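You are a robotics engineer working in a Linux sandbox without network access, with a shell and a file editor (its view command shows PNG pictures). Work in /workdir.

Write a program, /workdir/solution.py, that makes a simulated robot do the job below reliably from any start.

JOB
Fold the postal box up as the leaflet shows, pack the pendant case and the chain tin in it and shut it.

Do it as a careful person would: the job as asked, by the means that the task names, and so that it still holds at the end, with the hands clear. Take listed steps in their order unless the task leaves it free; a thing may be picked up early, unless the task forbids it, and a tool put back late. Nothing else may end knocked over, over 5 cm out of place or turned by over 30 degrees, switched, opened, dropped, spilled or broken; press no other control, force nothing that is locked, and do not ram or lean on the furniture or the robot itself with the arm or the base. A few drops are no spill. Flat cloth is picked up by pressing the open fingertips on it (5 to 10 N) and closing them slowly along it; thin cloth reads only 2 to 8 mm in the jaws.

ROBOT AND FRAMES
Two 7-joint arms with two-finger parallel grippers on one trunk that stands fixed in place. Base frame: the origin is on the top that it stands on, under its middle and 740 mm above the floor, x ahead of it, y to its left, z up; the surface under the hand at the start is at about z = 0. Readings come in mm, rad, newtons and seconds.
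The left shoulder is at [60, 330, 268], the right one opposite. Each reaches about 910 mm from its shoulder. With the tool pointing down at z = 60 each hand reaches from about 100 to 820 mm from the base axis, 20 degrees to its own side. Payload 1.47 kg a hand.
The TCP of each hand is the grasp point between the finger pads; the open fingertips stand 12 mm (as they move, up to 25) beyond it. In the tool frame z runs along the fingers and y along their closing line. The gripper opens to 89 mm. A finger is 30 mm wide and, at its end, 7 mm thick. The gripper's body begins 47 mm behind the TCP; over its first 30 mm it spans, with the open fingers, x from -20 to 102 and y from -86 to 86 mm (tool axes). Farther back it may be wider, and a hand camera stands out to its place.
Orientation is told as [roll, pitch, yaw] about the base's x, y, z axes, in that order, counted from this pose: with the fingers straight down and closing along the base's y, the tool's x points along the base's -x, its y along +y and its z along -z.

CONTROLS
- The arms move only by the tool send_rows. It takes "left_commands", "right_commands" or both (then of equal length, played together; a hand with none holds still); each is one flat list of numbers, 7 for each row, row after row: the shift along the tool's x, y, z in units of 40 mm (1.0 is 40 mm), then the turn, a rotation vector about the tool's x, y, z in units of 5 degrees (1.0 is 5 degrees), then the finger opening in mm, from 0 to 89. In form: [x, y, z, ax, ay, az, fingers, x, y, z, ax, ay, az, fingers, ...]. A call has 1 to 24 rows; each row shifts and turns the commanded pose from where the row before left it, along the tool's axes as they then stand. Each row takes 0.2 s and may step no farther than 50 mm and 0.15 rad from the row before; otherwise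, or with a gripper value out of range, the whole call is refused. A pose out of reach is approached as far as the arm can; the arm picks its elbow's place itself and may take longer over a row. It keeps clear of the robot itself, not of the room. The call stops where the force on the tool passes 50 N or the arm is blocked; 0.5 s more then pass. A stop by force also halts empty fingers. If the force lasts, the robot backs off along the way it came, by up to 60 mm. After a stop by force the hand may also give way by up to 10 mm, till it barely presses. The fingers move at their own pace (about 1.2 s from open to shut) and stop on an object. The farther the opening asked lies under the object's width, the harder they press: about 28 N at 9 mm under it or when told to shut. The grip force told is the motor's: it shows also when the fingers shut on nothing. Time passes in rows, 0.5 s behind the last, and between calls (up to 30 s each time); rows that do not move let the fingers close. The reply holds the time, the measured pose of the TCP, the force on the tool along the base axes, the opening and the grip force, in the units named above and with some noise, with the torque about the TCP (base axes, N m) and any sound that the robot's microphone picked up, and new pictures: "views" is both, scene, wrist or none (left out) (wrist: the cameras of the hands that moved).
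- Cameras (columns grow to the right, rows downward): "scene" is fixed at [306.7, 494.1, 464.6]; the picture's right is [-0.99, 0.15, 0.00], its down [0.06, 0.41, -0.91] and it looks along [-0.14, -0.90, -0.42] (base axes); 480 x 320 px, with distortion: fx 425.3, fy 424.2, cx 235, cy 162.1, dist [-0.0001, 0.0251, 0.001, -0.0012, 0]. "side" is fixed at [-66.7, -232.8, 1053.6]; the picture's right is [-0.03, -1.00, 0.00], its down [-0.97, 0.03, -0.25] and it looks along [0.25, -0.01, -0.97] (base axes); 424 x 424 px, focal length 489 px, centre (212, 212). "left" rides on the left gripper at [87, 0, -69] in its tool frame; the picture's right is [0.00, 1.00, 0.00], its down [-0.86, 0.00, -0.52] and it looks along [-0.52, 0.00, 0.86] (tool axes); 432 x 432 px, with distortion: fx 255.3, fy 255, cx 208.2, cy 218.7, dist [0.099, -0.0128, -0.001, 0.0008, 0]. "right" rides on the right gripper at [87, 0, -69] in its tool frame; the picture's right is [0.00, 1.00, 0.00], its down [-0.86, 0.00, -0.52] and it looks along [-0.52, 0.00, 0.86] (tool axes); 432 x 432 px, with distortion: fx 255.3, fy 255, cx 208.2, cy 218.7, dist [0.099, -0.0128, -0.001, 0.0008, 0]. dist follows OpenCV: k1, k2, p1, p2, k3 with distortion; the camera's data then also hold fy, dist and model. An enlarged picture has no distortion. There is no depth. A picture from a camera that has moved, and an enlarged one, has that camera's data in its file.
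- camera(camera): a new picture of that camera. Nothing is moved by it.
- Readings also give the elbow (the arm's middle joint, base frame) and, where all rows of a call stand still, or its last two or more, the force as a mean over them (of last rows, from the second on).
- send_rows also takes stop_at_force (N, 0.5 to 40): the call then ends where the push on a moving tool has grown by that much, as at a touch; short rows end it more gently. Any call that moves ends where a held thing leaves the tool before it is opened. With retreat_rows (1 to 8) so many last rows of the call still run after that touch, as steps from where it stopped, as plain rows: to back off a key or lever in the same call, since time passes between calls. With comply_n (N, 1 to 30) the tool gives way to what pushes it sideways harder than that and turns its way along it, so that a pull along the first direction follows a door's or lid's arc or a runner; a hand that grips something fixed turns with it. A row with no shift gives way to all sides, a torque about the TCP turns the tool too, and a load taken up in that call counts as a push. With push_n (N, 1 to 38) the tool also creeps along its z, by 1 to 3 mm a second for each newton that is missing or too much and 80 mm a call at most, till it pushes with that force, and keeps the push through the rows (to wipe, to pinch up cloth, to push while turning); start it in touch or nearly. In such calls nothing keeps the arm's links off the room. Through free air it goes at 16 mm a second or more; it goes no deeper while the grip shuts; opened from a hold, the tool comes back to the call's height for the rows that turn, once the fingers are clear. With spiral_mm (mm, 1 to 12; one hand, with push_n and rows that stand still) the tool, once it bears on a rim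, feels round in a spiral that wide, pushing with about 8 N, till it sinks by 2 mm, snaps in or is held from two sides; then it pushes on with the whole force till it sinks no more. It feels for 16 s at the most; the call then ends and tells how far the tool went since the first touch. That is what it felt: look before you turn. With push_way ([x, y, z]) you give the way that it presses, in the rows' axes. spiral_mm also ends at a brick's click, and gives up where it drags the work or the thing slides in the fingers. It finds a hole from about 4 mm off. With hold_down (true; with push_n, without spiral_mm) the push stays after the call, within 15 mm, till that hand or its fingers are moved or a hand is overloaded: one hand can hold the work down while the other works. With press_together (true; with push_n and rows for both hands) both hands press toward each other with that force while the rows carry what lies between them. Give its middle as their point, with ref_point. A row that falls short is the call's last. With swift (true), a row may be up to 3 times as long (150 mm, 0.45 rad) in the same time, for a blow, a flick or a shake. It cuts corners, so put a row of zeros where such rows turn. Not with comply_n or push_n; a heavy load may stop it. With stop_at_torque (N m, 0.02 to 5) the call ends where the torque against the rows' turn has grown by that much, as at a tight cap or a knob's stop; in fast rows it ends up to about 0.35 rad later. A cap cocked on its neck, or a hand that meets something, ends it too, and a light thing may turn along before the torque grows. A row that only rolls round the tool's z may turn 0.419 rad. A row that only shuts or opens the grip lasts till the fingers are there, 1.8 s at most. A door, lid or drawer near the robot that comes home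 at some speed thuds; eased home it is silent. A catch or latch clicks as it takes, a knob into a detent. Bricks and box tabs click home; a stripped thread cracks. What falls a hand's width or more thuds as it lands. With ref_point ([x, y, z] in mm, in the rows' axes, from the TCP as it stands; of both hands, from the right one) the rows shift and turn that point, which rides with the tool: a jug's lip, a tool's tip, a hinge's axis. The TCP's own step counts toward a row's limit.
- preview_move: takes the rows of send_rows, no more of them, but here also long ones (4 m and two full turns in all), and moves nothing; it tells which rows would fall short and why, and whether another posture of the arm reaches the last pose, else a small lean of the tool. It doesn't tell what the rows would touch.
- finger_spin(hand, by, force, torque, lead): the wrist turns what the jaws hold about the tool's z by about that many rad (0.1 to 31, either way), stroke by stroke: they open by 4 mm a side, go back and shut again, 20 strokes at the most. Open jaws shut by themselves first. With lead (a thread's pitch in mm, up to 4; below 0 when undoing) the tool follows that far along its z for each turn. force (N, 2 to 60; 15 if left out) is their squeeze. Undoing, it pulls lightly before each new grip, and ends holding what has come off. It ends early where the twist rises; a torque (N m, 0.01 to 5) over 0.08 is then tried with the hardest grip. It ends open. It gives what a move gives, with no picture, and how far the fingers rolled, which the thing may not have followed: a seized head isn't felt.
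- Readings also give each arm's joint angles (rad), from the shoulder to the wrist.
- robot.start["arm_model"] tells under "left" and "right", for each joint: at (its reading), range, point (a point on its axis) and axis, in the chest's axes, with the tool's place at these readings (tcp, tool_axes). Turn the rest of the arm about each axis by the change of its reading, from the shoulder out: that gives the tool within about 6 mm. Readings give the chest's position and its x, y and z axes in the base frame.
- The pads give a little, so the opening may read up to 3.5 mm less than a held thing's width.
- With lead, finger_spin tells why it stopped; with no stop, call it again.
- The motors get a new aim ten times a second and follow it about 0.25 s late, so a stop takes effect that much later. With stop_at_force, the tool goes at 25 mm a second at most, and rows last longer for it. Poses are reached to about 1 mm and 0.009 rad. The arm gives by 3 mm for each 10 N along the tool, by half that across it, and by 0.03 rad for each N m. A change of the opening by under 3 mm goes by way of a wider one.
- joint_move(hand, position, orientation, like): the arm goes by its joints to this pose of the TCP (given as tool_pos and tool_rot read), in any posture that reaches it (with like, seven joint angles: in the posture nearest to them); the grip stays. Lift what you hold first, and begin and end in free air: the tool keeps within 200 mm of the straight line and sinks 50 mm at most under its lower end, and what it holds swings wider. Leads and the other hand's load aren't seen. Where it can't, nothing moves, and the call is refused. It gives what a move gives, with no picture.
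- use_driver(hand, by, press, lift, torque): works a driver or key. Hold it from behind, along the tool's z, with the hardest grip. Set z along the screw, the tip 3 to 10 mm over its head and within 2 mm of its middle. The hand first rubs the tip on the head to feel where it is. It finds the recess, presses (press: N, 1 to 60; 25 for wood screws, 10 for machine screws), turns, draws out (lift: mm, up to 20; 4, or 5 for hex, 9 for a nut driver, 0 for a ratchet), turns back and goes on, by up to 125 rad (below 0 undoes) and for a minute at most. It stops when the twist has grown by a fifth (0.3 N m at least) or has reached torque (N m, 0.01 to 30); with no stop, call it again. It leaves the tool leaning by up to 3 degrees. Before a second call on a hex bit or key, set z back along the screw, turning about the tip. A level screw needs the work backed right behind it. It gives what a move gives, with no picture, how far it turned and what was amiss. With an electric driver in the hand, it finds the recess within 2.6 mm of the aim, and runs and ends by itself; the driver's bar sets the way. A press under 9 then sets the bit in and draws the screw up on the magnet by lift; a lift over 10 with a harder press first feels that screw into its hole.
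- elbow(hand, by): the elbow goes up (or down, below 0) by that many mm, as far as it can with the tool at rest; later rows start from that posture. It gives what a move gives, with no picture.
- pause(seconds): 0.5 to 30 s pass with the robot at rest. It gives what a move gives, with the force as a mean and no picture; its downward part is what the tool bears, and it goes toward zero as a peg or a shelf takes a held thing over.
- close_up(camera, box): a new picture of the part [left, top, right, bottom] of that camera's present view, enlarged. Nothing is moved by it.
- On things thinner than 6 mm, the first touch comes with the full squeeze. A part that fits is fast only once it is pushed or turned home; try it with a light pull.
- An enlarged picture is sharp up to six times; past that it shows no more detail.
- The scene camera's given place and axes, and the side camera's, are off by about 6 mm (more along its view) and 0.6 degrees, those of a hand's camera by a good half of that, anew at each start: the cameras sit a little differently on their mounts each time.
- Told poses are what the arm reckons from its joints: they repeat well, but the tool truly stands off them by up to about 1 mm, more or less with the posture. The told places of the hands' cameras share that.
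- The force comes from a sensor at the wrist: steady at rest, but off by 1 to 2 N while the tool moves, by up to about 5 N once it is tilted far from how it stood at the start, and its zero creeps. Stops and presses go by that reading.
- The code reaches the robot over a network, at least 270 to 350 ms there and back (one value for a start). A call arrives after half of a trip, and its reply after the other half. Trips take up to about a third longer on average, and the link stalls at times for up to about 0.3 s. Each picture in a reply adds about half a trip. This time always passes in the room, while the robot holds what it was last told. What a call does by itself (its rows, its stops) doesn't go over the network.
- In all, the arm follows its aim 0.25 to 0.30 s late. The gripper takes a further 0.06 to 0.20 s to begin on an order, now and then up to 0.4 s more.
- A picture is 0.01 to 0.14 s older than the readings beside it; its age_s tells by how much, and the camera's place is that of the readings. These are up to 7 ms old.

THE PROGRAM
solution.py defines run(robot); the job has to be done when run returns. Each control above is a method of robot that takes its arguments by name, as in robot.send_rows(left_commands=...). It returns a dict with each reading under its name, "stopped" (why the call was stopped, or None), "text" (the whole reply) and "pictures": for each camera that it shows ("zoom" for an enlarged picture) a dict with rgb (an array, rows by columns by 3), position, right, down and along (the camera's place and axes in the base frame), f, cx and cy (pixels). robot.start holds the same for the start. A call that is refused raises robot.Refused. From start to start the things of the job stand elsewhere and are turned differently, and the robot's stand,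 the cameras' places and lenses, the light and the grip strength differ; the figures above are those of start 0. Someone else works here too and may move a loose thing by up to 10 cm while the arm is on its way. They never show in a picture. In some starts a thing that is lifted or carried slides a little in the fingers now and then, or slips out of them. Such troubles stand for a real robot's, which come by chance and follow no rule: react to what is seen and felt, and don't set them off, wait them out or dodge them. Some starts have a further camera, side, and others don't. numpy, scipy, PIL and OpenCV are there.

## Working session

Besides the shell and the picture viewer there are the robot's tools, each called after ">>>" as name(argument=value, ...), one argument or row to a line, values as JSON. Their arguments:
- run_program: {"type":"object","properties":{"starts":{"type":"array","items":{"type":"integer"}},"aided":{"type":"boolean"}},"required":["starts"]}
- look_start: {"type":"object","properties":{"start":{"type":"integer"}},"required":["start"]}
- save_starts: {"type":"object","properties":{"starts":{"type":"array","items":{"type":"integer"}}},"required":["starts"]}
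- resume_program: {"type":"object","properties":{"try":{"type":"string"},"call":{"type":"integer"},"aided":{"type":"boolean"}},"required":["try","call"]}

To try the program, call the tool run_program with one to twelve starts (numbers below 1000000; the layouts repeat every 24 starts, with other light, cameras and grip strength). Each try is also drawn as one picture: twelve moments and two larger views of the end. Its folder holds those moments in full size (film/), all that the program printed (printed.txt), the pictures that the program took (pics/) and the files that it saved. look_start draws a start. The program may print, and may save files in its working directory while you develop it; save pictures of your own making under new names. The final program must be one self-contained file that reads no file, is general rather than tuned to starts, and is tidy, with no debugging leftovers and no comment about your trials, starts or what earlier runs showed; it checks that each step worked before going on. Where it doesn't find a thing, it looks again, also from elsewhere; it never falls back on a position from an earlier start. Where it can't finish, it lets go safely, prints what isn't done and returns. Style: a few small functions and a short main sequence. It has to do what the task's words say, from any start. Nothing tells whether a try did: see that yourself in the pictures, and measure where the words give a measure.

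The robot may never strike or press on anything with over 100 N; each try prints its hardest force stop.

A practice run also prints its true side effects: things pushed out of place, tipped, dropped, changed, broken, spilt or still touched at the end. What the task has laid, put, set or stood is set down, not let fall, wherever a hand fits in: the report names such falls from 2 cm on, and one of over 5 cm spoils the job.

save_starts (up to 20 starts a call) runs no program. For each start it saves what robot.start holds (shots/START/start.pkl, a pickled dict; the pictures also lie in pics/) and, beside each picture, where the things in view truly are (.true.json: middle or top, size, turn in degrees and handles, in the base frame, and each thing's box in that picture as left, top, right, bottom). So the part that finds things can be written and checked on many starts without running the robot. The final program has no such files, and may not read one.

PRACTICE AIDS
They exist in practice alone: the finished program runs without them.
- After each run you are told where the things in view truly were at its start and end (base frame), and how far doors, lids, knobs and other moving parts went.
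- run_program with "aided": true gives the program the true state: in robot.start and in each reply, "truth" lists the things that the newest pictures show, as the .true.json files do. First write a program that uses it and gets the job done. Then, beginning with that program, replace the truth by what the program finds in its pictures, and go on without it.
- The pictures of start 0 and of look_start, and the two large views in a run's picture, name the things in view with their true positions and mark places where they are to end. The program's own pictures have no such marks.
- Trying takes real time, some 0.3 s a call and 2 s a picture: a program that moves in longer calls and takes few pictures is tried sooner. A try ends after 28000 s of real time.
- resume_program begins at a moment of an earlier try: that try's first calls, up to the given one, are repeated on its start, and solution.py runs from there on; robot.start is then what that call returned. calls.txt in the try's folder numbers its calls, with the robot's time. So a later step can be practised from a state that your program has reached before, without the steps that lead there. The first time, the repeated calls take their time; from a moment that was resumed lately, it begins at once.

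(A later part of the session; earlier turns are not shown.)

```bash
cd /workdir; cat src/5_steps.py
```

```text
# ---------------------------------------------------------------- the steps, in the frame of the box

HOVER = 115.0
PAD = 15.5
# The outer profile of a finger: thickness against distance from its end.
FINGER = np.array([(0, 0), (3, 0), (6, 3), (13, 10), (13, 40)], float)
SIDE_NAME = {1: "right", -1: "left"}


def above(pose, height=HOVER):
    return pose.moved(UP * (height - pose.tip[2]))


def on_card(spot, axes, height=CARD):
    """Shut fingers whose lowest edge rests on a level surface."""
    return Pose(np.r_[spot[:2], height + abs(axes[2, 0]) * 15 + abs(axes[2, 1]) * 3.5], axes)


def hold(hand, pose, load):
    hand.move([above(pose)])
    hand.move([pose.moved(UP * 8)], step=25)
    hand.tare()
    hand.move([pose, pose.bearing(0.75 * load)], step=4)
    hand.check_support(load[2] / 3 - 3)
    hand.press(load)


def let_go(hand, pose):
    hand.move([pose.moved(UP), pose.moved(UP * 12)], step=8)
    hand.move([pose.moved(UP * 12 - pose.axes[:, 2] * 100)])


def hold_behind(hand, crease, out, distance, lean, toward, camera):
    """Presses the blank down in line with a fold; the headings count from the one away from the fold."""
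    pose = on_card(crease - heading(out) * distance, tool(out + 180 + camera, lean, out + 180 + toward))
    hold(hand, pose, UP * 32 - heading(out) * 4)
    return pose


def lift_edge(hand, crease, out, width, preload, angle, sag=0.0):
    """Raises a panel, unless it is up already, by the friction of a fingertip pressed against its edge;
    a panel that bends gets shorter by `sag` mm a degree. Returns the pose function of that fingertip:
    distance from the crease, and height."""
    outward = heading(out)

    def at(distance, height):
        return Pose(crease + outward * (distance + PAD) + UP * height, tool(out))

    def lifting(a):
        radial, tangent = outward * cos(a) + UP * sin(a), UP * cos(a) - outward * sin(a)
        reach = width - sag * a
        return at(reach * cos(a) + 1.5 * sin(a), table + reach * sin(a)).moved(extra).bearing(radial * preload - tangent * 210 / width)

    hand.move([at(width + 8, HOVER)])
    for _ in range(3):
        hand.move([at(width + 8, 10)], step=25)
        hand.tare()
        hand.move([at(width + 8, 0).bearing(UP * 5)], step=4)
        tip, force = hand.feel()
        table, load = tip[2] - (force[2] < 1.5), UP * 2.5 + outward * preload
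        hand.move([at(width + 4, table).bearing(UP * 2.5), at(width, table).bearing(UP * 2.5 + outward * 1.5),
                   at(width, table).bearing(load)], step=4)
        extra = hand.press(load + outward)
        error, _, ridden = (hand.feel()[0] - at(width, table).tip) @ tool(out) * [1, 1, -1]
        if error > 7 or table > 2.5 or ridden > 2:
            raise Upset("the fingertip missed the edge")
        if error < -7:
            hand.move([at(width + 6, 3)], step=8)
            return at
        hand.move([lifting(a) for a in np.linspace(0, angle, 9)[1:]], step=max(6, width / 10))
        carried = np.linalg.norm(hand.feel()[1]) > 2.5
        crease = crease + outward * error
        hand.move([at(width * cos(angle) + 7, width * sin(angle) - 4), at(width + 6, width * sin(angle) - 12)], step=12)
        if carried:
            return at
        preload += 1.5
    raise Upset("the edge slips off the fingertip")


def stand_up(hand, crease, out, width):
    """Lifts a short panel, gets under it and pushes it upright."""
    at, outward = lift_edge(hand, crease, out, width, 11, 38), heading(out)
    hand.move([at(width + 6, 3), at(width - 1, 3).bearing(outward * 7), at(width * 0.92, 12).bearing(outward * 7),
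               at(width * 0.75, 21).bearing(outward * 5), at(width * 0.4, 25), at(0, 26)], step=6)
    return at


def overfold(hand, at, out, radius, angle, last_load):
    """Bends an upright panel on, so that it springs back to upright."""
    arc = [at(radius * cos(a) - 1.5 * sin(a), 1.5 + radius * sin(a) - 1.5 * cos(a)) for a in np.r_[125:angle:15, angle]]
    hand.move([pose.bearing(heading(out) * 2 + UP * 2) for pose in arc[:-1]] + [arc[-1].bearing(last_load)], step=6)


def fold_side(work, aid, side, along, **holding):
    out = 90 - 90 * side
    crease = np.array([86.5 * side, along, 0])
    held = hold_behind(aid, crease, out, **holding)
    at = stand_up(work, crease, out, 51.5)
    overfold(work, at, out, 38, 151, heading(out) * 4 + UP * 12)
    work.wait(9)
    work.move([at(30, 26), at(30, HOVER)], step=15)
    let_go(aid, held)


def pinch(hand, pose, opening):
    hand.move([above(pose.opened(opening))])
    hand.move([above(pose.opened(opening), 65)])
    hand.move([pose.opened(opening)], step=12)
    hand.grip(0)


def unpinch(hand, pose, opening):
    hand.grip(opening)
    hand.move([above(pose.opened(opening))], step=25)


def fold_ear(work, aid, side, end, lean, camera):
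    """One hand pinches the side while the other sweeps its ear round, nearly flat against it."""
    held = Pose(np.array([86.5 * side, (22 * sin(lean) / cos(lean) - 46) * end, 30]), tool(-90 * end, lean, -90 * end))
    axes = tool(90 * end + camera, 8, 90 * end)

    def behind(angle, gap=0):
        ear = np.array([-side * sin(angle), end * cos(angle), 0])
        ahead = np.array([-side * cos(angle), -end * sin(angle), 0])
        back = gap + 1.5 + 13 * abs(ahead @ axes[:, 1]) + PAD * abs(ahead @ axes[:, 0])
        return Pose(np.array([86.5 * side, 68.3 * end, 16]) + 38 * ear - back * ahead, axes)

    pinch(aid, held, 50)
    work.move([above(behind(-95))])
    work.move([above(behind(-95), 65)])
    work.move([behind(-95)], step=12)
    work.check_free()
    work.move([behind(a) for a in np.r_[-75, -55, -30:170:15, 170]], step=7)
    work.move([behind(a) for a in range(150, 45, -15)], step=12)
    work.move([above(behind(60))], step=25)
    unpinch(aid, held, 50)


def raise_front(work, aid, flip, slant, lean, camera):
    """The far edge is lifted a little; then the pad of a slanting finger gets under the wall and stands it up."""
    crease, outward = np.array([0, -71.6, 0]), heading(-90)

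    def at(distance, height, part=1.0):
        tip = crease + outward * (distance - 38 * cos(slant)) + UP * (height + 38 * sin(slant))
        return Pose(tip, tool(-90 + (flip + 90) * part, slant * part, -90), 76)

    def under(angle):
        radial, tangent = outward * cos(angle) + UP * sin(angle), UP * cos(angle) - outward * sin(angle)
        ramp = max(90 - slant, angle)
        spot = 53 * radial - 1.5 * tangent + UP * 1.5 - 10 * (outward * cos(ramp) + UP * sin(ramp))
        return at(spot @ outward, spot[2]).bearing(radial * 2 - tangent * 5)

    held = hold_behind(aid, crease, -90, 107.6, lean, 0, camera)
    lift_edge(work, crease, -90, 107.4, 8, 42, sag=0.06)
    work.move([at(150, 70, 1 / 3), at(135, 70, 2 / 3), at(118, 60)])
    work.move([at(118, 5)], step=20)
    work.move([at(60, 4)] + [under(angle) for angle in (15, 25, 35, 45, 55, 70, 80, 89)], step=6)
    away = under(55).moved(-110 * under(55).axes[:, 2])
    work.move([under(70).moved(0), under(55).moved(0), away], step=15)
    let_go(aid, held)


def roll_front(work, aid, flip, lean, camera):
    """Open fingers roll the inner wall over the ears, pinch the double wall and press its tabs home.
    The pinch strokes upward, which eases the tabs over the floor."""

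    def at(inward, height, tilt, grip):
        tip = np.array([0, -71.6 + inward - grip / 2 * cos(tilt), height - grip / 2 * sin(tilt)])
        return Pose(tip, tool(flip, tilt, -90), grip)

    def along(angle):
        return np.array([-cos(angle), sin(angle)])

    def touching(wall, bend, distance):
        normal = along(wall + bend + 90)
        profile = FINGER @ [[cos(25), sin(25)], [-sin(25), cos(25)]]
        spot = [0, 1.5] + 51.6 * along(wall) + 6.8 * along(wall + 0.7 * bend) + distance * along(wall + bend) - 1.5 * normal
        return at(*(spot - profile[np.argmax(profile @ normal)]), 25, 50)

    held = hold_behind(aid, np.array([0, -71.6, 0]), -90, 107.6, lean, 0, camera)
    work.move([above(at(-112, 60, 25, 50), 150)])
    work.move([at(-112, 60, 25, 50)], step=25)
    roll = (45, 15, 34), (58, 18, 34), (70, 22, 34), (80, 28, 34), (84, 42, 37), (82, 58, 40), (81, 74, 41), (80, 90, 41)
    work.move([touching(*angles) for angles in roll] + [at(37, 52, 20, 48), at(35, 40, 14, 44)], step=5, swing=2.3)
    nearer = held.moved([0, -29, 0])
    aid.move([held.moved(UP * 5), nearer.moved(UP * 5), nearer], step=10)
    aid.move([nearer.bearing(UP * 28)], step=4)
    aid.press(UP * 28)
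    work.move([at(31, 30, 9, 37), at(28, 20, 4, 33), at(27, 9, 0, 29)], step=5, swing=2.3)
    wall = Pose(np.array([0, -68.2, 16]), tool(flip))
    for _ in range(4):
        work.move([wall.moved([0, 6, -6]), wall.bearing([0, 5, -9])], step=1.6)
        if work.width() < 12:
            break
        work.grip(work.width() + 5)
        work.move([at(work.width() - 3, 9, 0, work.width())], step=5)
    work.move([wall], step=4)
    work.grip(0)
    work.check_width(12, 6)
    let_go(aid, nearer)
    work.move([wall.moved(-2 * UP).bearing(UP * 12)], step=4)
    work.grip(30)
    work.move([above(wall.opened(30), 75)], step=25)
    top = Pose(np.array([0, -66, WALL_TOP]), tool(flip))
    work.grip(0)
    work.move([top.moved(UP * 7)])
    work.move([top, top.bearing(UP * 28)], step=2.5)
    work.move([top.moved(UP * 2), above(top)], step=15)


def fold_wing(work, aid, side, **holding):
    out = 90 - 90 * side
    crease = np.array([82 * side, 202, 0])
    held = hold_behind(aid, crease, out, **holding)
    at = stand_up(work, crease, out, 43)
    overfold(work, at, out, 33, 168, heading(out) + UP * 4)
    work.wait(2)
    work.move([at(-10, 35), at(25, 35), at(25, HOVER)], step=15)
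    let_go(aid, held)


def fold_flap(work, aid, **holding):
    """The flap is bent only to upright: what springs back of it keeps the lid shut."""
    crease = np.array([0, 255.7, 0])
    held = hold_behind(aid, crease, 90, **holding)
    at = stand_up(work, crease, 90, 42.8)
    work.move([at(35, 26), at(35, HOVER)], step=15)
    let_go(aid, held)


def front_edge(inward, height, lean):
    """Shut fingers that lean out over the front wall, given by their inner edge."""
    axes = tool(-90, lean, -90)
    return Pose(np.array([0, inward, height]) + PAD * axes[:, 0], axes)


def raise_back(work, aid, side, **holding):
    """Swings the back wall up by a wing of the lid, pulling a little so that the lid stays in line with it."""

    def wing(angle, grip, back=0):
        axes = tool(90, 30 - angle * 0.8, 90)
        radial, tangent = np.array([0, cos(angle), sin(angle)]), np.array([0, -sin(angle), cos(angle)])
        tip = np.array([81 * side, 71.6, 1.5]) + 131 * radial + PAD * tangent - back * axes[:, 2]
        return Pose(tip, axes, grip, -2.5 * (radial + tangent) * (grip == 0))

    held = hold_behind(aid, np.array([0, 71.6, 0]), 90, **holding)
    work.move([above(wing(0, 36, 55))])
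    work.move([wing(0, 36, 55)])
    work.move([wing(0, 36)], step=10)
    work.grip(0)
    work.check_width(4, 2.5)
    work.move([wing(a, 0) for a in range(5, 76, 5)], step=10)
    work.move([wing(a, 0).moved(0) for a in (65, 55, 42)], step=15)
    work.grip(36)
    work.move([wing(42, 36, 90)], step=20)
    let_go(aid, held)


def shut_lid(work, aid, flip):
    """One hand brings the lid over and straddles the back corner; the other tucks the flap in."""
    back_crease, lid_crease = np.array([71.6, 1.5]), np.array([71.6, 52.6])

    def at(spot, lean):
        return Pose(np.array([0, spot[0] + 40 * cos(lean), spot[1] - 40 * sin(lean)]), tool(flip, lean, 90), 80)

    def under(crease, distance, angle):
        normal = np.array([sin(angle), -cos(angle)])
        profile = FINGER[:4] @ [[-cos(38), sin(38)], [sin(38), cos(38)]]
        touching = profile[3 if angle < 60 else np.argmin(profile @ normal)]
        return at(crease + distance * heading(angle)[:2] + 1.5 * normal - touching, 38)

    def lid(ajar, load=(0, 0, 0)):
        lean = min(38, ajar + 15)
        spot = 73.6 - 80 * cos(lean)
        return at((spot, 52.6 + (1.5 + (71.6 - spot) * sin(ajar)) / cos(ajar)), lean).bearing(load)

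    def flap(ajar, bend, distance, lean, load=(0, 0, 0)):
        a, b = 180 - ajar, 180 - ajar + bend
        spot = lid_crease + 133.1 * heading(a)[:2] + distance * heading(b)[:2] + 1.5 * heading(b - 90)[:2]
        return front_edge(*spot, lean).bearing(load)

    held = front_edge(-70.2 + 31 * cos(35), WALL_TOP + 31 * sin(35), 35)
    hold(aid, held, np.array([0, -1, 22]))
    work.move([above(under(back_crease, 250, 30), 215)])
    work.move([under(back_crease, *spot) for spot in ((250, 30), (195, 27), (171, 30))], step=15)
    work.move([under(back_crease, *spot) for spot in ((171, 42), (166, 55), (158, 68), (152, 82))]
              + [under(lid_crease, *spot) for spot in ((100, 97), (97, 112))], step=10)
    work.move([under(lid_crease, 93, 127), under(lid_crease, 88, 137)], step=6)
    aid.move([held, held.moved(UP * 4), front_edge(-115, 80, 35), front_edge(-120, 125, 35)], step=10)
    work.move([lid(32, (0, 1, 2)), lid(25, (0, 1, 2))], step=5)
    aid.move([flap(25, 25, 36, 35)], step=10)
    aid.move([flap(25, 45, 34, 35), flap(25, 62, 33, 33, (0, -1, 1)), flap(25, 80, 33, 28, (0, -3, 1))], step=5)
    tuck = (0, -3, 0)
    work.move([lid(24, (0, 2, 1))], step=4, partner=[flap(24, 95, 33, 22, tuck), flap(24, 108, 33, 15, tuck)])
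    work.move([lid(19, (0, 2.5, 2))], step=3, partner=[flap(19, 108, 29, 15, tuck)])
    work.move([lid(14, (0, 2.5, 4))], step=3, partner=[flap(14, 104, 17, 15, tuck)])
    work.move([lid(12, (0, 0, 3))], step=4, partner=[front_edge(-80, 70, 15)])
    aid.move([front_edge(-110, HOVER, 15)], step=20)
    work.move([lid(ajar, (0, 1, 5)) for ajar in (8, 4, 2)], step=3)
    work.move([lid(3), at((2, 66), 15), at((20, 130), 15)], step=8)


def press_lid(work, aid, camera, lean, along):
    """A fingertip that bridges lid and front wall brings the lid down flush."""
    pose = on_card((along, -60), tool(camera, lean), WALL_TOP)
    work.move([above(pose)])
    work.move([pose.moved(UP * 22)], step=20)
    work.move([pose, pose.bearing(UP * 16)], step=3)
    work.move([pose.moved(UP * 3), above(pose)], step=15)


def grasp(spot, floor, camera, lean, width):
    """Fingers that hold a thing which lies on this floor."""
    return on_card(spot, tool(camera, lean, camera), floor + 4)._replace(grip=width)


def pick_up(work, aid, floor, **grasping):
    pose = grasp((0, 0), floor, **grasping)
    wide = pose.opened(pose.grip + 24)
    work.move([above(wide)])
    work.move([wide.moved(UP * 24)], step=20)
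    work.lower(wide)
    excess = work.feel()[0][2] - pose.tip[2]
    if excess > 12:
        raise Upset("a finger came down on something")
    work.move([wide.moved(UP * max(excess - 2, 0))])
    work.clasp(pose.grip)
    work.move([above(pose, 80)], step=15)
    work.check_width(pose.grip, 6)


def set_down(work, aid, spot, floor, **grasping):
    """Lowers a held thing till it lies on the floor, and lets it go."""
    pose = grasp(spot, floor, **grasping)
    work.move([above(pose, 85)])
    work.move([pose.moved(UP * 22)], step=15)
    work.lower(pose.moved(-6 * UP))
    work.check_width(pose.grip, 6)
    work.grip(pose.grip + 14)
    work.move([above(pose.opened(pose.grip + 14))], step=20)


def drag(work, aid, pose, places):
    """A fingertip pressed on the flat blank draws it along, though not all the way."""
    hold(work, pose, UP * 8)
    work.move([pose.seen_from(place).bearing(UP * 8 - 4 * unit(places[-1])) for place in places], step=12)
    work.move([above(pose.seen_from(places[-1]))], step=20)


def nudge(work, aid, pose, places):
    """A fingertip on the table pushes an edge of the flat blank round."""
    clear = pose.moved(10 * pose.axes[:, 0] * np.sign(pose.axes[:, 0] @ pose.tip))
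    work.move([above(clear)])
    work.move([clear.moved(UP * 10)], step=25)
    work.tare()
    work.move([clear.bearing(UP * 4)], step=4)
    work.move([pose.seen_from(place).bearing(UP * 3) for place in places], step=8)
    work.move([clear.moved(UP * 2).seen_from(places[-1]), above(clear.seen_from(places[-1]))], step=15)


def slide(work, aid, pose, places):
    """Takes the box through these places by a wall that stands."""
    pinch(work, pose, 45)
    work.check_width(7, 5.5)
    work.move([pose.moved(UP / 2).seen_from(place) for place in places], step=16, swing=4)
    unpinch(work, pose.seen_from(places[-1]), 45)


# A step has ways to be done, the angles that it leaves, the least angles that show it done,
# and the angles that cannot change any more once it is done.
Step = namedtuple("Step", "name act options result proof locks thing", defaults=({}, None))
STEEP = [dict(lean=lean, camera=0) for lean in (27, 35)]


def varied(options, **choices):
    return [{**option, **dict(zip(choices, values))} for values in product(*choices.values()) for option in options]


def holds(*distances):
    leans = [dict(lean=lean, toward=toward) for lean, toward in ((20, 0), (0, 0), (22, 45), (22, -45), (25, 85), (25, -85), (32, 0))]
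    return varied(leans, distance=distances, camera=(0, 45, -45, 90, -90, 130, -130))


def packing(thing):
    """The step that puts a thing into the box, by the grasps that fit between its walls."""
    spot, walls = (38 * thing.slot, 2), box_points({"left side": 90, "right side": 90, "front wall": 90, "wall top": 90, "inner wall": 90})
    grasps = varied([dict(width=thing.width)], lean=(0, -15, 12, -28, 20, 26), camera=(0, 180) if len(thing.yaws) > 1 else (0, 180, 30, -30, 150, -150))
    grasps = [way for way in grasps if gaps_between(hand_at(grasp(spot, CARD, **way)), (walls, np.zeros(len(walls)))).min() > 2]
    return Step(thing.name, partial(set_down, spot=spot, floor=CARD), grasps, {}, {}, thing=thing)


SIDES = [Step(f"{name} side", partial(fold_side, side=side), varied(holds(108, 130), along=(0, 35, -35)),
              {f"{name} side": 90, f"{name} front ear": -25, f"{name} back ear": -25}, {f"{name} side": 78}) for side, name in SIDE_NAME.items()]
EARS = [Step(f"{name} {word} ear", partial(fold_ear, side=side, end=end), varied([{}], lean=(15, 25), camera=(0, 30, -30, 60, -60)),
             {f"{name} {word} ear": 85}, {f"{name} {word} ear": 50})
        for side, name in SIDE_NAME.items() for end, word in ((-1, "front"), (1, "back"))]
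FRONT = Step("front wall", raise_front, varied(STEEP, flip=(0, -180), slant=(35, 28)), {"front wall": 45, "wall top": 14, "inner wall": 2}, {"front wall": 28})
ROLL = Step("inner wall", roll_front, varied(STEEP, flip=(0, 180)), {"front wall": 90, "wall top": 90, "inner wall": 90},
            {"front wall": 75, "wall top": 40, "inner wall": 60},
            {"front wall": 89.5, "wall top": 93, "inner wall": 86, **{f"{name} {part}": 90 for name in HANDS for part in ("side", "front ear")}})
WINGS = [Step(f"{name} wing", partial(fold_wing, side=side), holds(110, 128), {f"{name} wing": 90}, {f"{name} wing": 78})
         for side, name in SIDE_NAME.items()]
FLAP = Step("flap", fold_flap, holds(80, 100), {"flap": 45}, {"flap": 28})
BACK = Step("back wall", raise_back, varied(holds(62, 82), side=(1, -1)), {"back wall": 29}, {"back wall": 18})
SHUT = Step("lid", shut_lid, varied([{}], flip=(0, 180)), {"back wall": 87, "lid": 91, "flap": 88}, {"back wall": 78, "lid": 78},
            {"flap": 88, **{f"{name} {part}": 90 for name in HANDS for part in ("wing", "back ear")}})
FLUSH = Step("lid's edge", press_lid, varied([{}], lean=(0, 15, -15, 30, -30), along=(0, 35, -35), camera=(-90, 90)), {"lid": 92}, {"lid": 86})
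STAGES = [SIDES, EARS, [FRONT], [ROLL], WINGS + [FLAP], [BACK], [packing(thing) for thing in THINGS], [SHUT], [FLUSH]]
```

```bash
cd /workdir; cat src/3_see.py src/4_room.py
```

```text
# ---------------------------------------------------------------- pictures

def chroma(rgb):
    """Log of red over green, log of blue over green, and log of green."""
    red, green, blue = np.moveaxis(np.log(cv2.GaussianBlur(rgb, (0, 0), 1.0) + 1), -1, 0)
    return np.stack([red - green, blue - green, green], axis=-1)


def table_colour(pictures):
    """The colour that one camera gives to the green table."""
    colours = np.vstack([chroma(p["rgb"].astype(np.float32))[::3, ::3].reshape(-1, 3) for p in pictures])
    colours = colours[colours[:, 2] > 3.9]
    greenness = -colours[:, :2].mean(axis=1)
    return np.median(colours[greenness > np.percentile(greenness, 92) - 0.03], axis=0)


class View:
    """A picture without distortion, sorted by colour against the table's green."""

    def __init__(self, camera, picture, table, mount):
        self.camera, self.mount = camera, mount
        self.lens = np.array([[picture["f"], 0, picture["cx"]], [0, picture.get("fy", picture["f"]), picture["cy"]], [0, 0, 1]])
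        self.position = np.array(picture["position"], float)
        self.axes = np.stack([picture[key] for key in ("right", "down", "along")], axis=1)
        rgb = cv2.undistort(picture["rgb"].astype(np.float32), self.lens, np.array(picture.get("dist", [0.0] * 5), float))
        red, blue, light = np.moveaxis(chroma(rgb) - [table[0], table[1], 0], -1, 0)
        self.seen = ndimage.binary_erosion(rgb.max(axis=-1) > 0, iterations=3)
        burnt = rgb[..., 0] > 240
        self.table = self.seen & (abs(red) < 0.07) & (abs(blue) < 0.07) & (light > 3.1) & ~burnt
        light = light - (np.median(light[self.table]) if self.table.sum() > 3000 else table[2])
        self.card = self.seen & (red > 0.11) & ((abs(red - blue - 0.27) < 0.1) & (light > -0.4) | burnt)
        self.wood = self.seen & (abs(red - blue - 0.52) < 0.14) & (light > -0.4)
        self.white = self.seen & (red > 0.06) & (red - blue < 0.2) & (light > 0.35) & ~burnt
        self.black = self.seen & (red > 0.06) & (blue > 0.085) & (light < 0.15)
        self.dark = ndimage.binary_closing(self.black | self.seen & (light < -0.5) & ~self.table, iterations=3)
        self.bright = ndimage.binary_closing(self.seen & (red > 0.06) & (light > 0.1) & ~self.wood, iterations=4)
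        self.gaudy = self.seen & (red - blue > 1.0) & (light > -0.5)
        self.grey = self.seen & (light > -0.4) & (blue < 0.09)
        self.warmth = cv2.GaussianBlur(rgb[..., 0] * np.exp(-table[0]) - rgb[..., 1], (0, 0), 0.7).astype(np.float32)

    def placed(self, mount=None):
        """Position and axes of the camera with its mount's error (mm and degrees) taken out."""
        mount = self.mount if mount is None else mount
        return self.position + self.axes @ mount[:3], self.axes @ Rotation.from_rotvec(np.radians(mount[3:])).as_matrix()

    def project(self, points, mount=None):
        position, axes = self.placed(mount)
        local = (points - position) @ axes
        return local[..., :2] / np.maximum(local[..., 2:], 10) * np.diag(self.lens)[:2] + self.lens[:2, 2]

    def on_level(self, pixels, height):
        """Where the rays through these pixels meet a level plane."""
        position, axes = self.placed()
        rays = np.c_[pixels, np.ones(len(pixels))] @ np.linalg.inv(self.lens).T @ axes.T
        return position + rays * (height - position[2]) / np.minimum(rays[:, 2:], -1e-3)


def sample(image, pixels):
    """The image at these pixels, 0 outside it."""
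    pixels = np.clip(pixels, -9, 9999).astype(np.float32)
    return cv2.remap(image.astype(np.float32), pixels[..., 0], pixels[..., 1], cv2.INTER_LINEAR)


def silhouette(view, place, corners):
    mask = np.zeros(view.table.shape, np.uint8)
    for panel in corners:
        cv2.fillPoly(mask, [np.round(view.project(to_base(place, panel)) * 16).astype(np.int32)], 1, shift=4)
    return mask


def outline(view, place, angles):
    """The rim points on the box's outline in a view: their numbers, pixels and outward directions,
    half the card's thickness there in pixels, and the pixels to a mm."""
    corners, points, directions, normals = shape(angles)
    pixels, ahead, face = (view.project(to_base(place, points + step)) for step in (0, directions, normals * CARD / 2))
    outward = unit(ahead - pixels)[:, ::-1] * [1, -1]
    covered = sample(silhouette(view, place, corners), pixels[:, None] + outward[:, None] * np.c_[[-5, -2.5, 2.5, 5]])
    outward *= np.sign(covered[:, 1] - covered[:, 2])[:, None]
    chosen = np.flatnonzero(abs(covered @ [1, 1, -1, -1]) > 1.7)
    half = abs(((face - pixels) * outward).sum(axis=1))
    scale = view.lens[0, 0] / np.linalg.norm(to_base(place, points) - view.position, axis=1)
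    return chosen, pixels[chosen], outward[chosen], half[chosen], scale[chosen]


def find_edges(view, place, angles, reach):
    """Rim points that show against the table: their numbers, the pixels where the card's mid plane
    ends in the picture, and the outward directions there. Looks `reach` mm to either side."""
    chosen, pixels, outward, half, scale = outline(view, place, angles)
    if len(chosen) == 0:
        return chosen, pixels, outward
    steps = np.arange(-int(reach * scale.max()) - 6, int(reach * scale.max()) + 7)
    line = pixels[:, None] + outward[:, None] * (half[:, None] + steps)[..., None]
    warmth = sample(view.warmth, line)
    fall = warmth[:, 2:-4] - warmth[:, 4:-2]
    allowed = sample(view.card, line)[:, :-6] * sample(view.table, line)[:, 6:] > 0.3
    allowed &= abs(steps[3:-3]) <= reach * scale[:, None] + 1
    best = np.argmax((fall * allowed / (1 + abs(steps[3:-3]) / 20))[:, 1:-1], axis=1) + 1
    before, peak, after = (fall[np.arange(len(best)), best + k] for k in (-1, 0, 1))
    found = allowed[np.arange(len(best)), best] & (peak > 4) & (peak >= np.maximum(before, after))
    offset = steps[best + 3] + 0.5 * (after - before) / np.maximum(2 * peak - before - after, 1e-3)
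    return chosen[found], (pixels + outward * offset[:, None])[found], outward[found]


def agreement(views, place, angles):
    """How many points of the box's outline the views bear out, and how many they speak against."""
    good = bad = 0
    for view in views:
        chosen, pixels, outward, half, scale = outline(view, place, angles)
        if len(chosen):
            across = pixels[:, None] + outward[:, None] * (half[:, None] + (2 + 2 * scale[:, None]) * [-1, 1])[..., None]
            card, table = sample(view.card, across) > 0.5, sample(view.table, across) > 0.5
            good, bad = good + (card[:, 0] & table[:, 1]).sum(), bad + (table[:, 0] | card.all(axis=1)).sum()
    return good, bad


def gauge(views, place, angles, names):
    """The angles, with those of some folds changed so that the least table lies inside the box's outline
    and the least card outside it."""

    def misfit(trial):
        corners = shape({**angles, **trial}, 300)[0]
        change = sum(abs(angle - angles.get(name, 0)) for name, angle in trial.items())
        return 6 * change + sum(np.where(silhouette(view, place, corners), view.table, view.card).sum() for view in views)

    choices = [[angles.get(name, 0), *range(-70 if "ear" in name else 0, 101, 10)] for name in names]
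    return {**angles, **min((dict(zip(names, values)) for values in product(*choices)), key=misfit)}


class Tracker:
    """Fits the box to the hand cameras' views, and learns the errors of their mounts on the way."""

    def __init__(self):
        self.mounts = np.zeros(12)
        self.certainty = np.diag(np.tile([2.2, 2.2, 5.0, 0.3, 0.3, 0.3], 2) ** -2.0)

    def mount(self, camera):
        return self.mounts.reshape(2, 6)[HANDS.index(camera)] if camera in HANDS else np.zeros(6)

    @staticmethod
    def residuals(state, angles, loose, views, edges):
        points = to_base(state[12:15], shape({**angles, **dict(zip(loose, state[15:]))})[1])
        mounts = dict(zip(HANDS, state[:12].reshape(2, 6)))
        return np.concatenate([((view.project(points[chosen], mounts[view.camera]) - pixels) * outward).sum(axis=1)
                               for view, (chosen, pixels, outward) in zip(views, edges)])

    def fit(self, views, place, angles, loose=(), reaches=(16, 10, 6, 3, 3), learn=False):
        """The place, the angles (those in `loose` may change) and how far off the place may be."""
        prior = np.r_[self.mounts, place, [angles.get(name, 0.0) for name in loose]]
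        weight = np.diag(np.r_[np.zeros(12), np.r_[40, 40, 15, [12.0] * len(loose)] ** -2.0])
        weight[:12, :12] = self.certainty
        state = prior.copy()
        for reach in reaches:
            now = {**angles, **dict(zip(loose, state[15:]))}
            for view in views:
                view.mount = state[:12].reshape(2, 6)[HANDS.index(view.camera)].copy()
            edges = [find_edges(view, state[12:15], now, reach) for view in views]
            errors = self.residuals(state, angles, loose, views, edges)
            slopes = np.array([self.residuals(state + 0.1 * step, angles, loose, views, edges) - errors
                               for step in np.eye(len(state))]).T / 0.1
            change = np.zeros(len(state))
            for width in (reach, reach / 2, reach / 4):
                trust = 0.15 / (1 + ((errors + slopes @ change) / width) ** 2) ** 2
                total = weight + slopes.T * trust @ slopes
                change = np.linalg.solve(total, weight @ (prior - state) - slopes.T * trust @ errors)
            state += change
        spread = np.linalg.inv(total)
        if learn:
            self.mounts[:], self.certainty = state[:12], np.linalg.inv(spread[:12, :12])
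        doubt = np.sqrt(np.diag(spread)[12:15] @ [1, 1, 4])
        return state[12:15], {**angles, **dict(zip(loose, state[15:]))}, doubt
# ---------------------------------------------------------------- the room

CELL = 4.0
CORNER = np.array([-400.0, -900.0])
GRID = np.stack(np.meshgrid(np.arange(290) * CELL + CORNER[0], np.arange(450) * CELL + CORNER[1], 0, indexing="ij"), -1)[:, :, 0]
# The robot's own columns and camera pole, as rods with two ends and a radius.
FIXTURES = np.array([(60, 330, 0, 60, 330, 270, 62), (60, -330, 0, 60, -330, 270, 62), (0, 0, 0, 0, 0, 50, 54),
                     (-100, 0, 90, 48, 0, 90, 40), (0, 0, 110, -138, 0, 690, 26)], float)
BOARD = np.array([(-50, -95, 9), (50, -95, 9), (50, 95, 9), (-50, 95, 9)], float)
SHELF_EDGE, SHELF_HEIGHT = 415.0, 600.0


def cells(points):
    index = np.clip(np.round((points[..., :2] - CORNER) / CELL).astype(int), 0, np.array(GRID.shape[:2]) - 1)
    return index[..., 0], index[..., 1]


def footprint(polygons, place):
    mask = np.zeros(GRID.shape[:2], np.uint8)
    for polygon in polygons:
        cv2.fillPoly(mask, [np.stack(cells(to_base(place, polygon))[::-1], -1).astype(np.int32)], 1)
    return mask > 0


def distance_from(mask):
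    """For each cell, how far it lies outside the mask; negative inside it."""
    if not mask.any():
        return np.full(mask.shape, 999.0)
    return CELL * np.where(mask, 0.5 - ndimage.distance_transform_edt(mask), ndimage.distance_transform_edt(~mask) - 0.5)


def large_patches(mask, size):
    """The patches of a mask that cover more than a square of this size."""
    patches = ndimage.label(mask)[0]
    return mask & (np.bincount(patches.ravel())[patches] * CELL ** 2 > size ** 2)


def hull(mask):
    """The convex hull of a mask's large patches."""
    corners = cv2.convexHull(np.argwhere(large_patches(ndimage.binary_opening(mask, iterations=2), 150))[:, ::-1].astype(np.int32))
    return cv2.fillConvexPoly(np.zeros(mask.shape, np.uint8), corners, 1) > 0


def votes(views, kind, height=0.0):
    """For each cell, how many views show this kind of colour at this height."""
    total = np.zeros(GRID.shape[:2])
    for view in views:
        points = GRID + UP * height
        near = np.linalg.norm(points - view.position, axis=-1) < 2.7 * (view.position[2] - height)
        total += near * (sample(getattr(view, kind), view.project(points)) > 0.5)
    return total


def search(evidence, polygons, yaws, rim=0, allowed=True):
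    """The place at which these polygons cover the most evidence, and the mean evidence there,
    less that of a rim so many cells wide round them. Only the allowed cells count as places."""
    best = (None, -np.inf)
    half = int(max(np.linalg.norm(polygon[:, :2], axis=1).max() for polygon in polygons) / CELL) + rim + 2
    for yaw in yaws:
        inside = np.zeros((2 * half + 1,) * 2, np.uint8)
        for polygon in polygons:
            cv2.fillPoly(inside, [np.round(to_base((0, 0, yaw), polygon)[:, 1::-1] / CELL + half).astype(np.int32)], 1)
        pattern = inside / inside.sum()
        if rim:
            away = ndimage.distance_transform_edt(inside == 0)
            around = (away > 1.5) & (away <= rim + 1)
            pattern -= around / around.sum()
        score = cv2.filter2D(evidence.astype(np.float32), -1, pattern, borderType=cv2.BORDER_CONSTANT) * allowed
        if score.max() > best[1]:
            best = np.r_[GRID[np.unravel_index(score.argmax(), score.shape)][:2], yaw], score.max()
    return best


def search_box(views, angles, yaws):
    """A rough place of the box anywhere on the table, or None."""
    evidence = np.where(votes(views, "table") > 0, -1.0, np.minimum(votes(views, "card") - 0.5 * votes(views, "white"), 2) / 2)
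    place, score = search(evidence, [panel for panel in shape(angles)[0] if panel[:, 2].max() < 30], yaws, rim=8 if angles else 0)
    return place if score > 0.3 else None


def search_board(views):
    """The place of the wooden board that the things lie on, or None."""
    evidence = np.where(votes(views, "table", 9) > 0, -1.0, np.minimum(votes(views, "wood", 9), 1))
    place, score = search(evidence, [BOARD], range(0, 180, 3))
    return place if score > 0.25 else None


# A thing shows as a patch of one shade, whose middle lies at about one level whether it is on the board or not.
Thing = namedtuple("Thing", "name width shade level outline yaws slot")
THINGS = [Thing("pendant case", 54, "dark", 15, np.array([37 * heading(a) for a in range(45, 360, 90)]), range(0, 90, 3), 1),
          Thing("chain tin", 49, "bright", 24, np.array([23 * heading(a) for a in range(0, 360, 15)]), [0], -1)]


def search_thing(views, thing, allowed):
    """The place of a thing among the allowed cells, as the view that shows it best has it, or None."""
    bare = votes(views, "table", thing.level) + votes(views, "wood", thing.level) > 0
    allowed = allowed & ~ndimage.binary_erosion(bare, iterations=2)
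    place, score = max((search(votes([view], thing.shade, thing.level), [thing.outline], thing.yaws, 4, allowed) for view in views),
                       key=lambda found: found[1])
    return place if score > 0.84 else None


def fixture_gap(points):
    gap = np.inf
    for rod in FIXTURES:
        span, offset = rod[3:6] - rod[:3], points - rod[:3]
        offset -= np.clip(offset @ span / (span @ span), 0, 1)[..., None] * span
        gap = np.minimum(gap, np.sqrt((offset * offset).sum(-1)) - rod[6])
    return gap


class Room:
    """Where the table bears, and how far each place is from what stands on or around it."""

    def __init__(self, views, box_cover, board):
        table = votes(views, "table") > 0
        self.support = -distance_from(hull(table))
        table |= ndimage.binary_dilation(box_cover, iterations=3) & (votes(views, "card") > 0) | (fixture_gap(GRID) < 45)
        on_board = footprint([BOARD], board) if board is not None else np.zeros_like(table)
        table = ndimage.binary_closing(table | ndimage.binary_dilation(on_board, iterations=4), iterations=2)
        drop = ~table & (votes(views, "black") > votes(views, "grey"))
        abreast, x = table[abs(GRID[:, 0, 0] - 80) < 60].mean(axis=0) > 0.5, GRID[..., 0]
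        beyond = abreast & (np.cumsum(table[::-1], axis=0)[::-1] == 0)
        drop |= beyond & (drop[beyond].mean() > 0.4)
        behind_robot = (fixture_gap(GRID) < 140) & (-150 < x) & (x < 60) & (votes(views, "gaudy") == 0)
        free = table | drop | behind_robot | ndimage.binary_dilation(box_cover, iterations=2)
        taken = ~ndimage.binary_closing(free, iterations=2)
        large = large_patches(taken, 220)
        self.fixed = [(80.0, distance_from(taken & ~large)), (280.0, distance_from(large)),
                      (999.0, distance_from(large & ~(abreast & (x < 60))))]
        self.loose = [(30.0, distance_from(on_board))]

    def with_loose(self, *obstacles):
        """This room with other loose things in it, each given as a height and a mask."""
        room = copy.copy(self)
        room.loose = [(height, distance_from(mask)) for height, mask in obstacles]
        return room

    def things_gap(self, points):
        index, gap = cells(points), np.inf
        for height, away in self.fixed + self.loose:
            beside, over = away[index], points[..., 2] - height
            gap = np.minimum(gap, np.where((beside > 0) & (over > 0), np.hypot(beside, over), np.maximum(beside, over)))
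        return gap

    def arm_gap(self, hand, balls):
        """Least gap between an arm (in one or many postures) and the room."""
        centres, radii = balls[0][..., UPPER_ARM:, :], balls[1][UPPER_ARM:]
        shelf = np.hypot(np.maximum(SHELF_EDGE - centres[..., 0], 0), np.maximum(SHELF_HEIGHT - centres[..., 2], 0))
        shoulder = np.linalg.norm(centres - SHOULDER[OTHER[hand]], axis=-1) - 115
        return (np.min([self.things_gap(centres), fixture_gap(centres), shelf, shoulder], axis=0) - radii).min(axis=-1)

    def box_gap(self, places, angles):
        """Least gap between the box (at one or many places) and the room; flat card slips under the robot."""
        outline = box_points(angles)
        points = to_base(places, outline)
        gap = self.things_gap(points).min(axis=-1)
        if (outline[:, 2] > 5).any():
            gap = np.minimum(gap, fixture_gap(points[..., outline[:, 2] > 5, :]).min(axis=-1))
        return gap

    def bearing(self, places, points):
        """How far inside the table's edge the outermost of these points of the box frame lies."""
        return self.support[cells(to_base(places, np.array(points, float)))].min(axis=-1)
```

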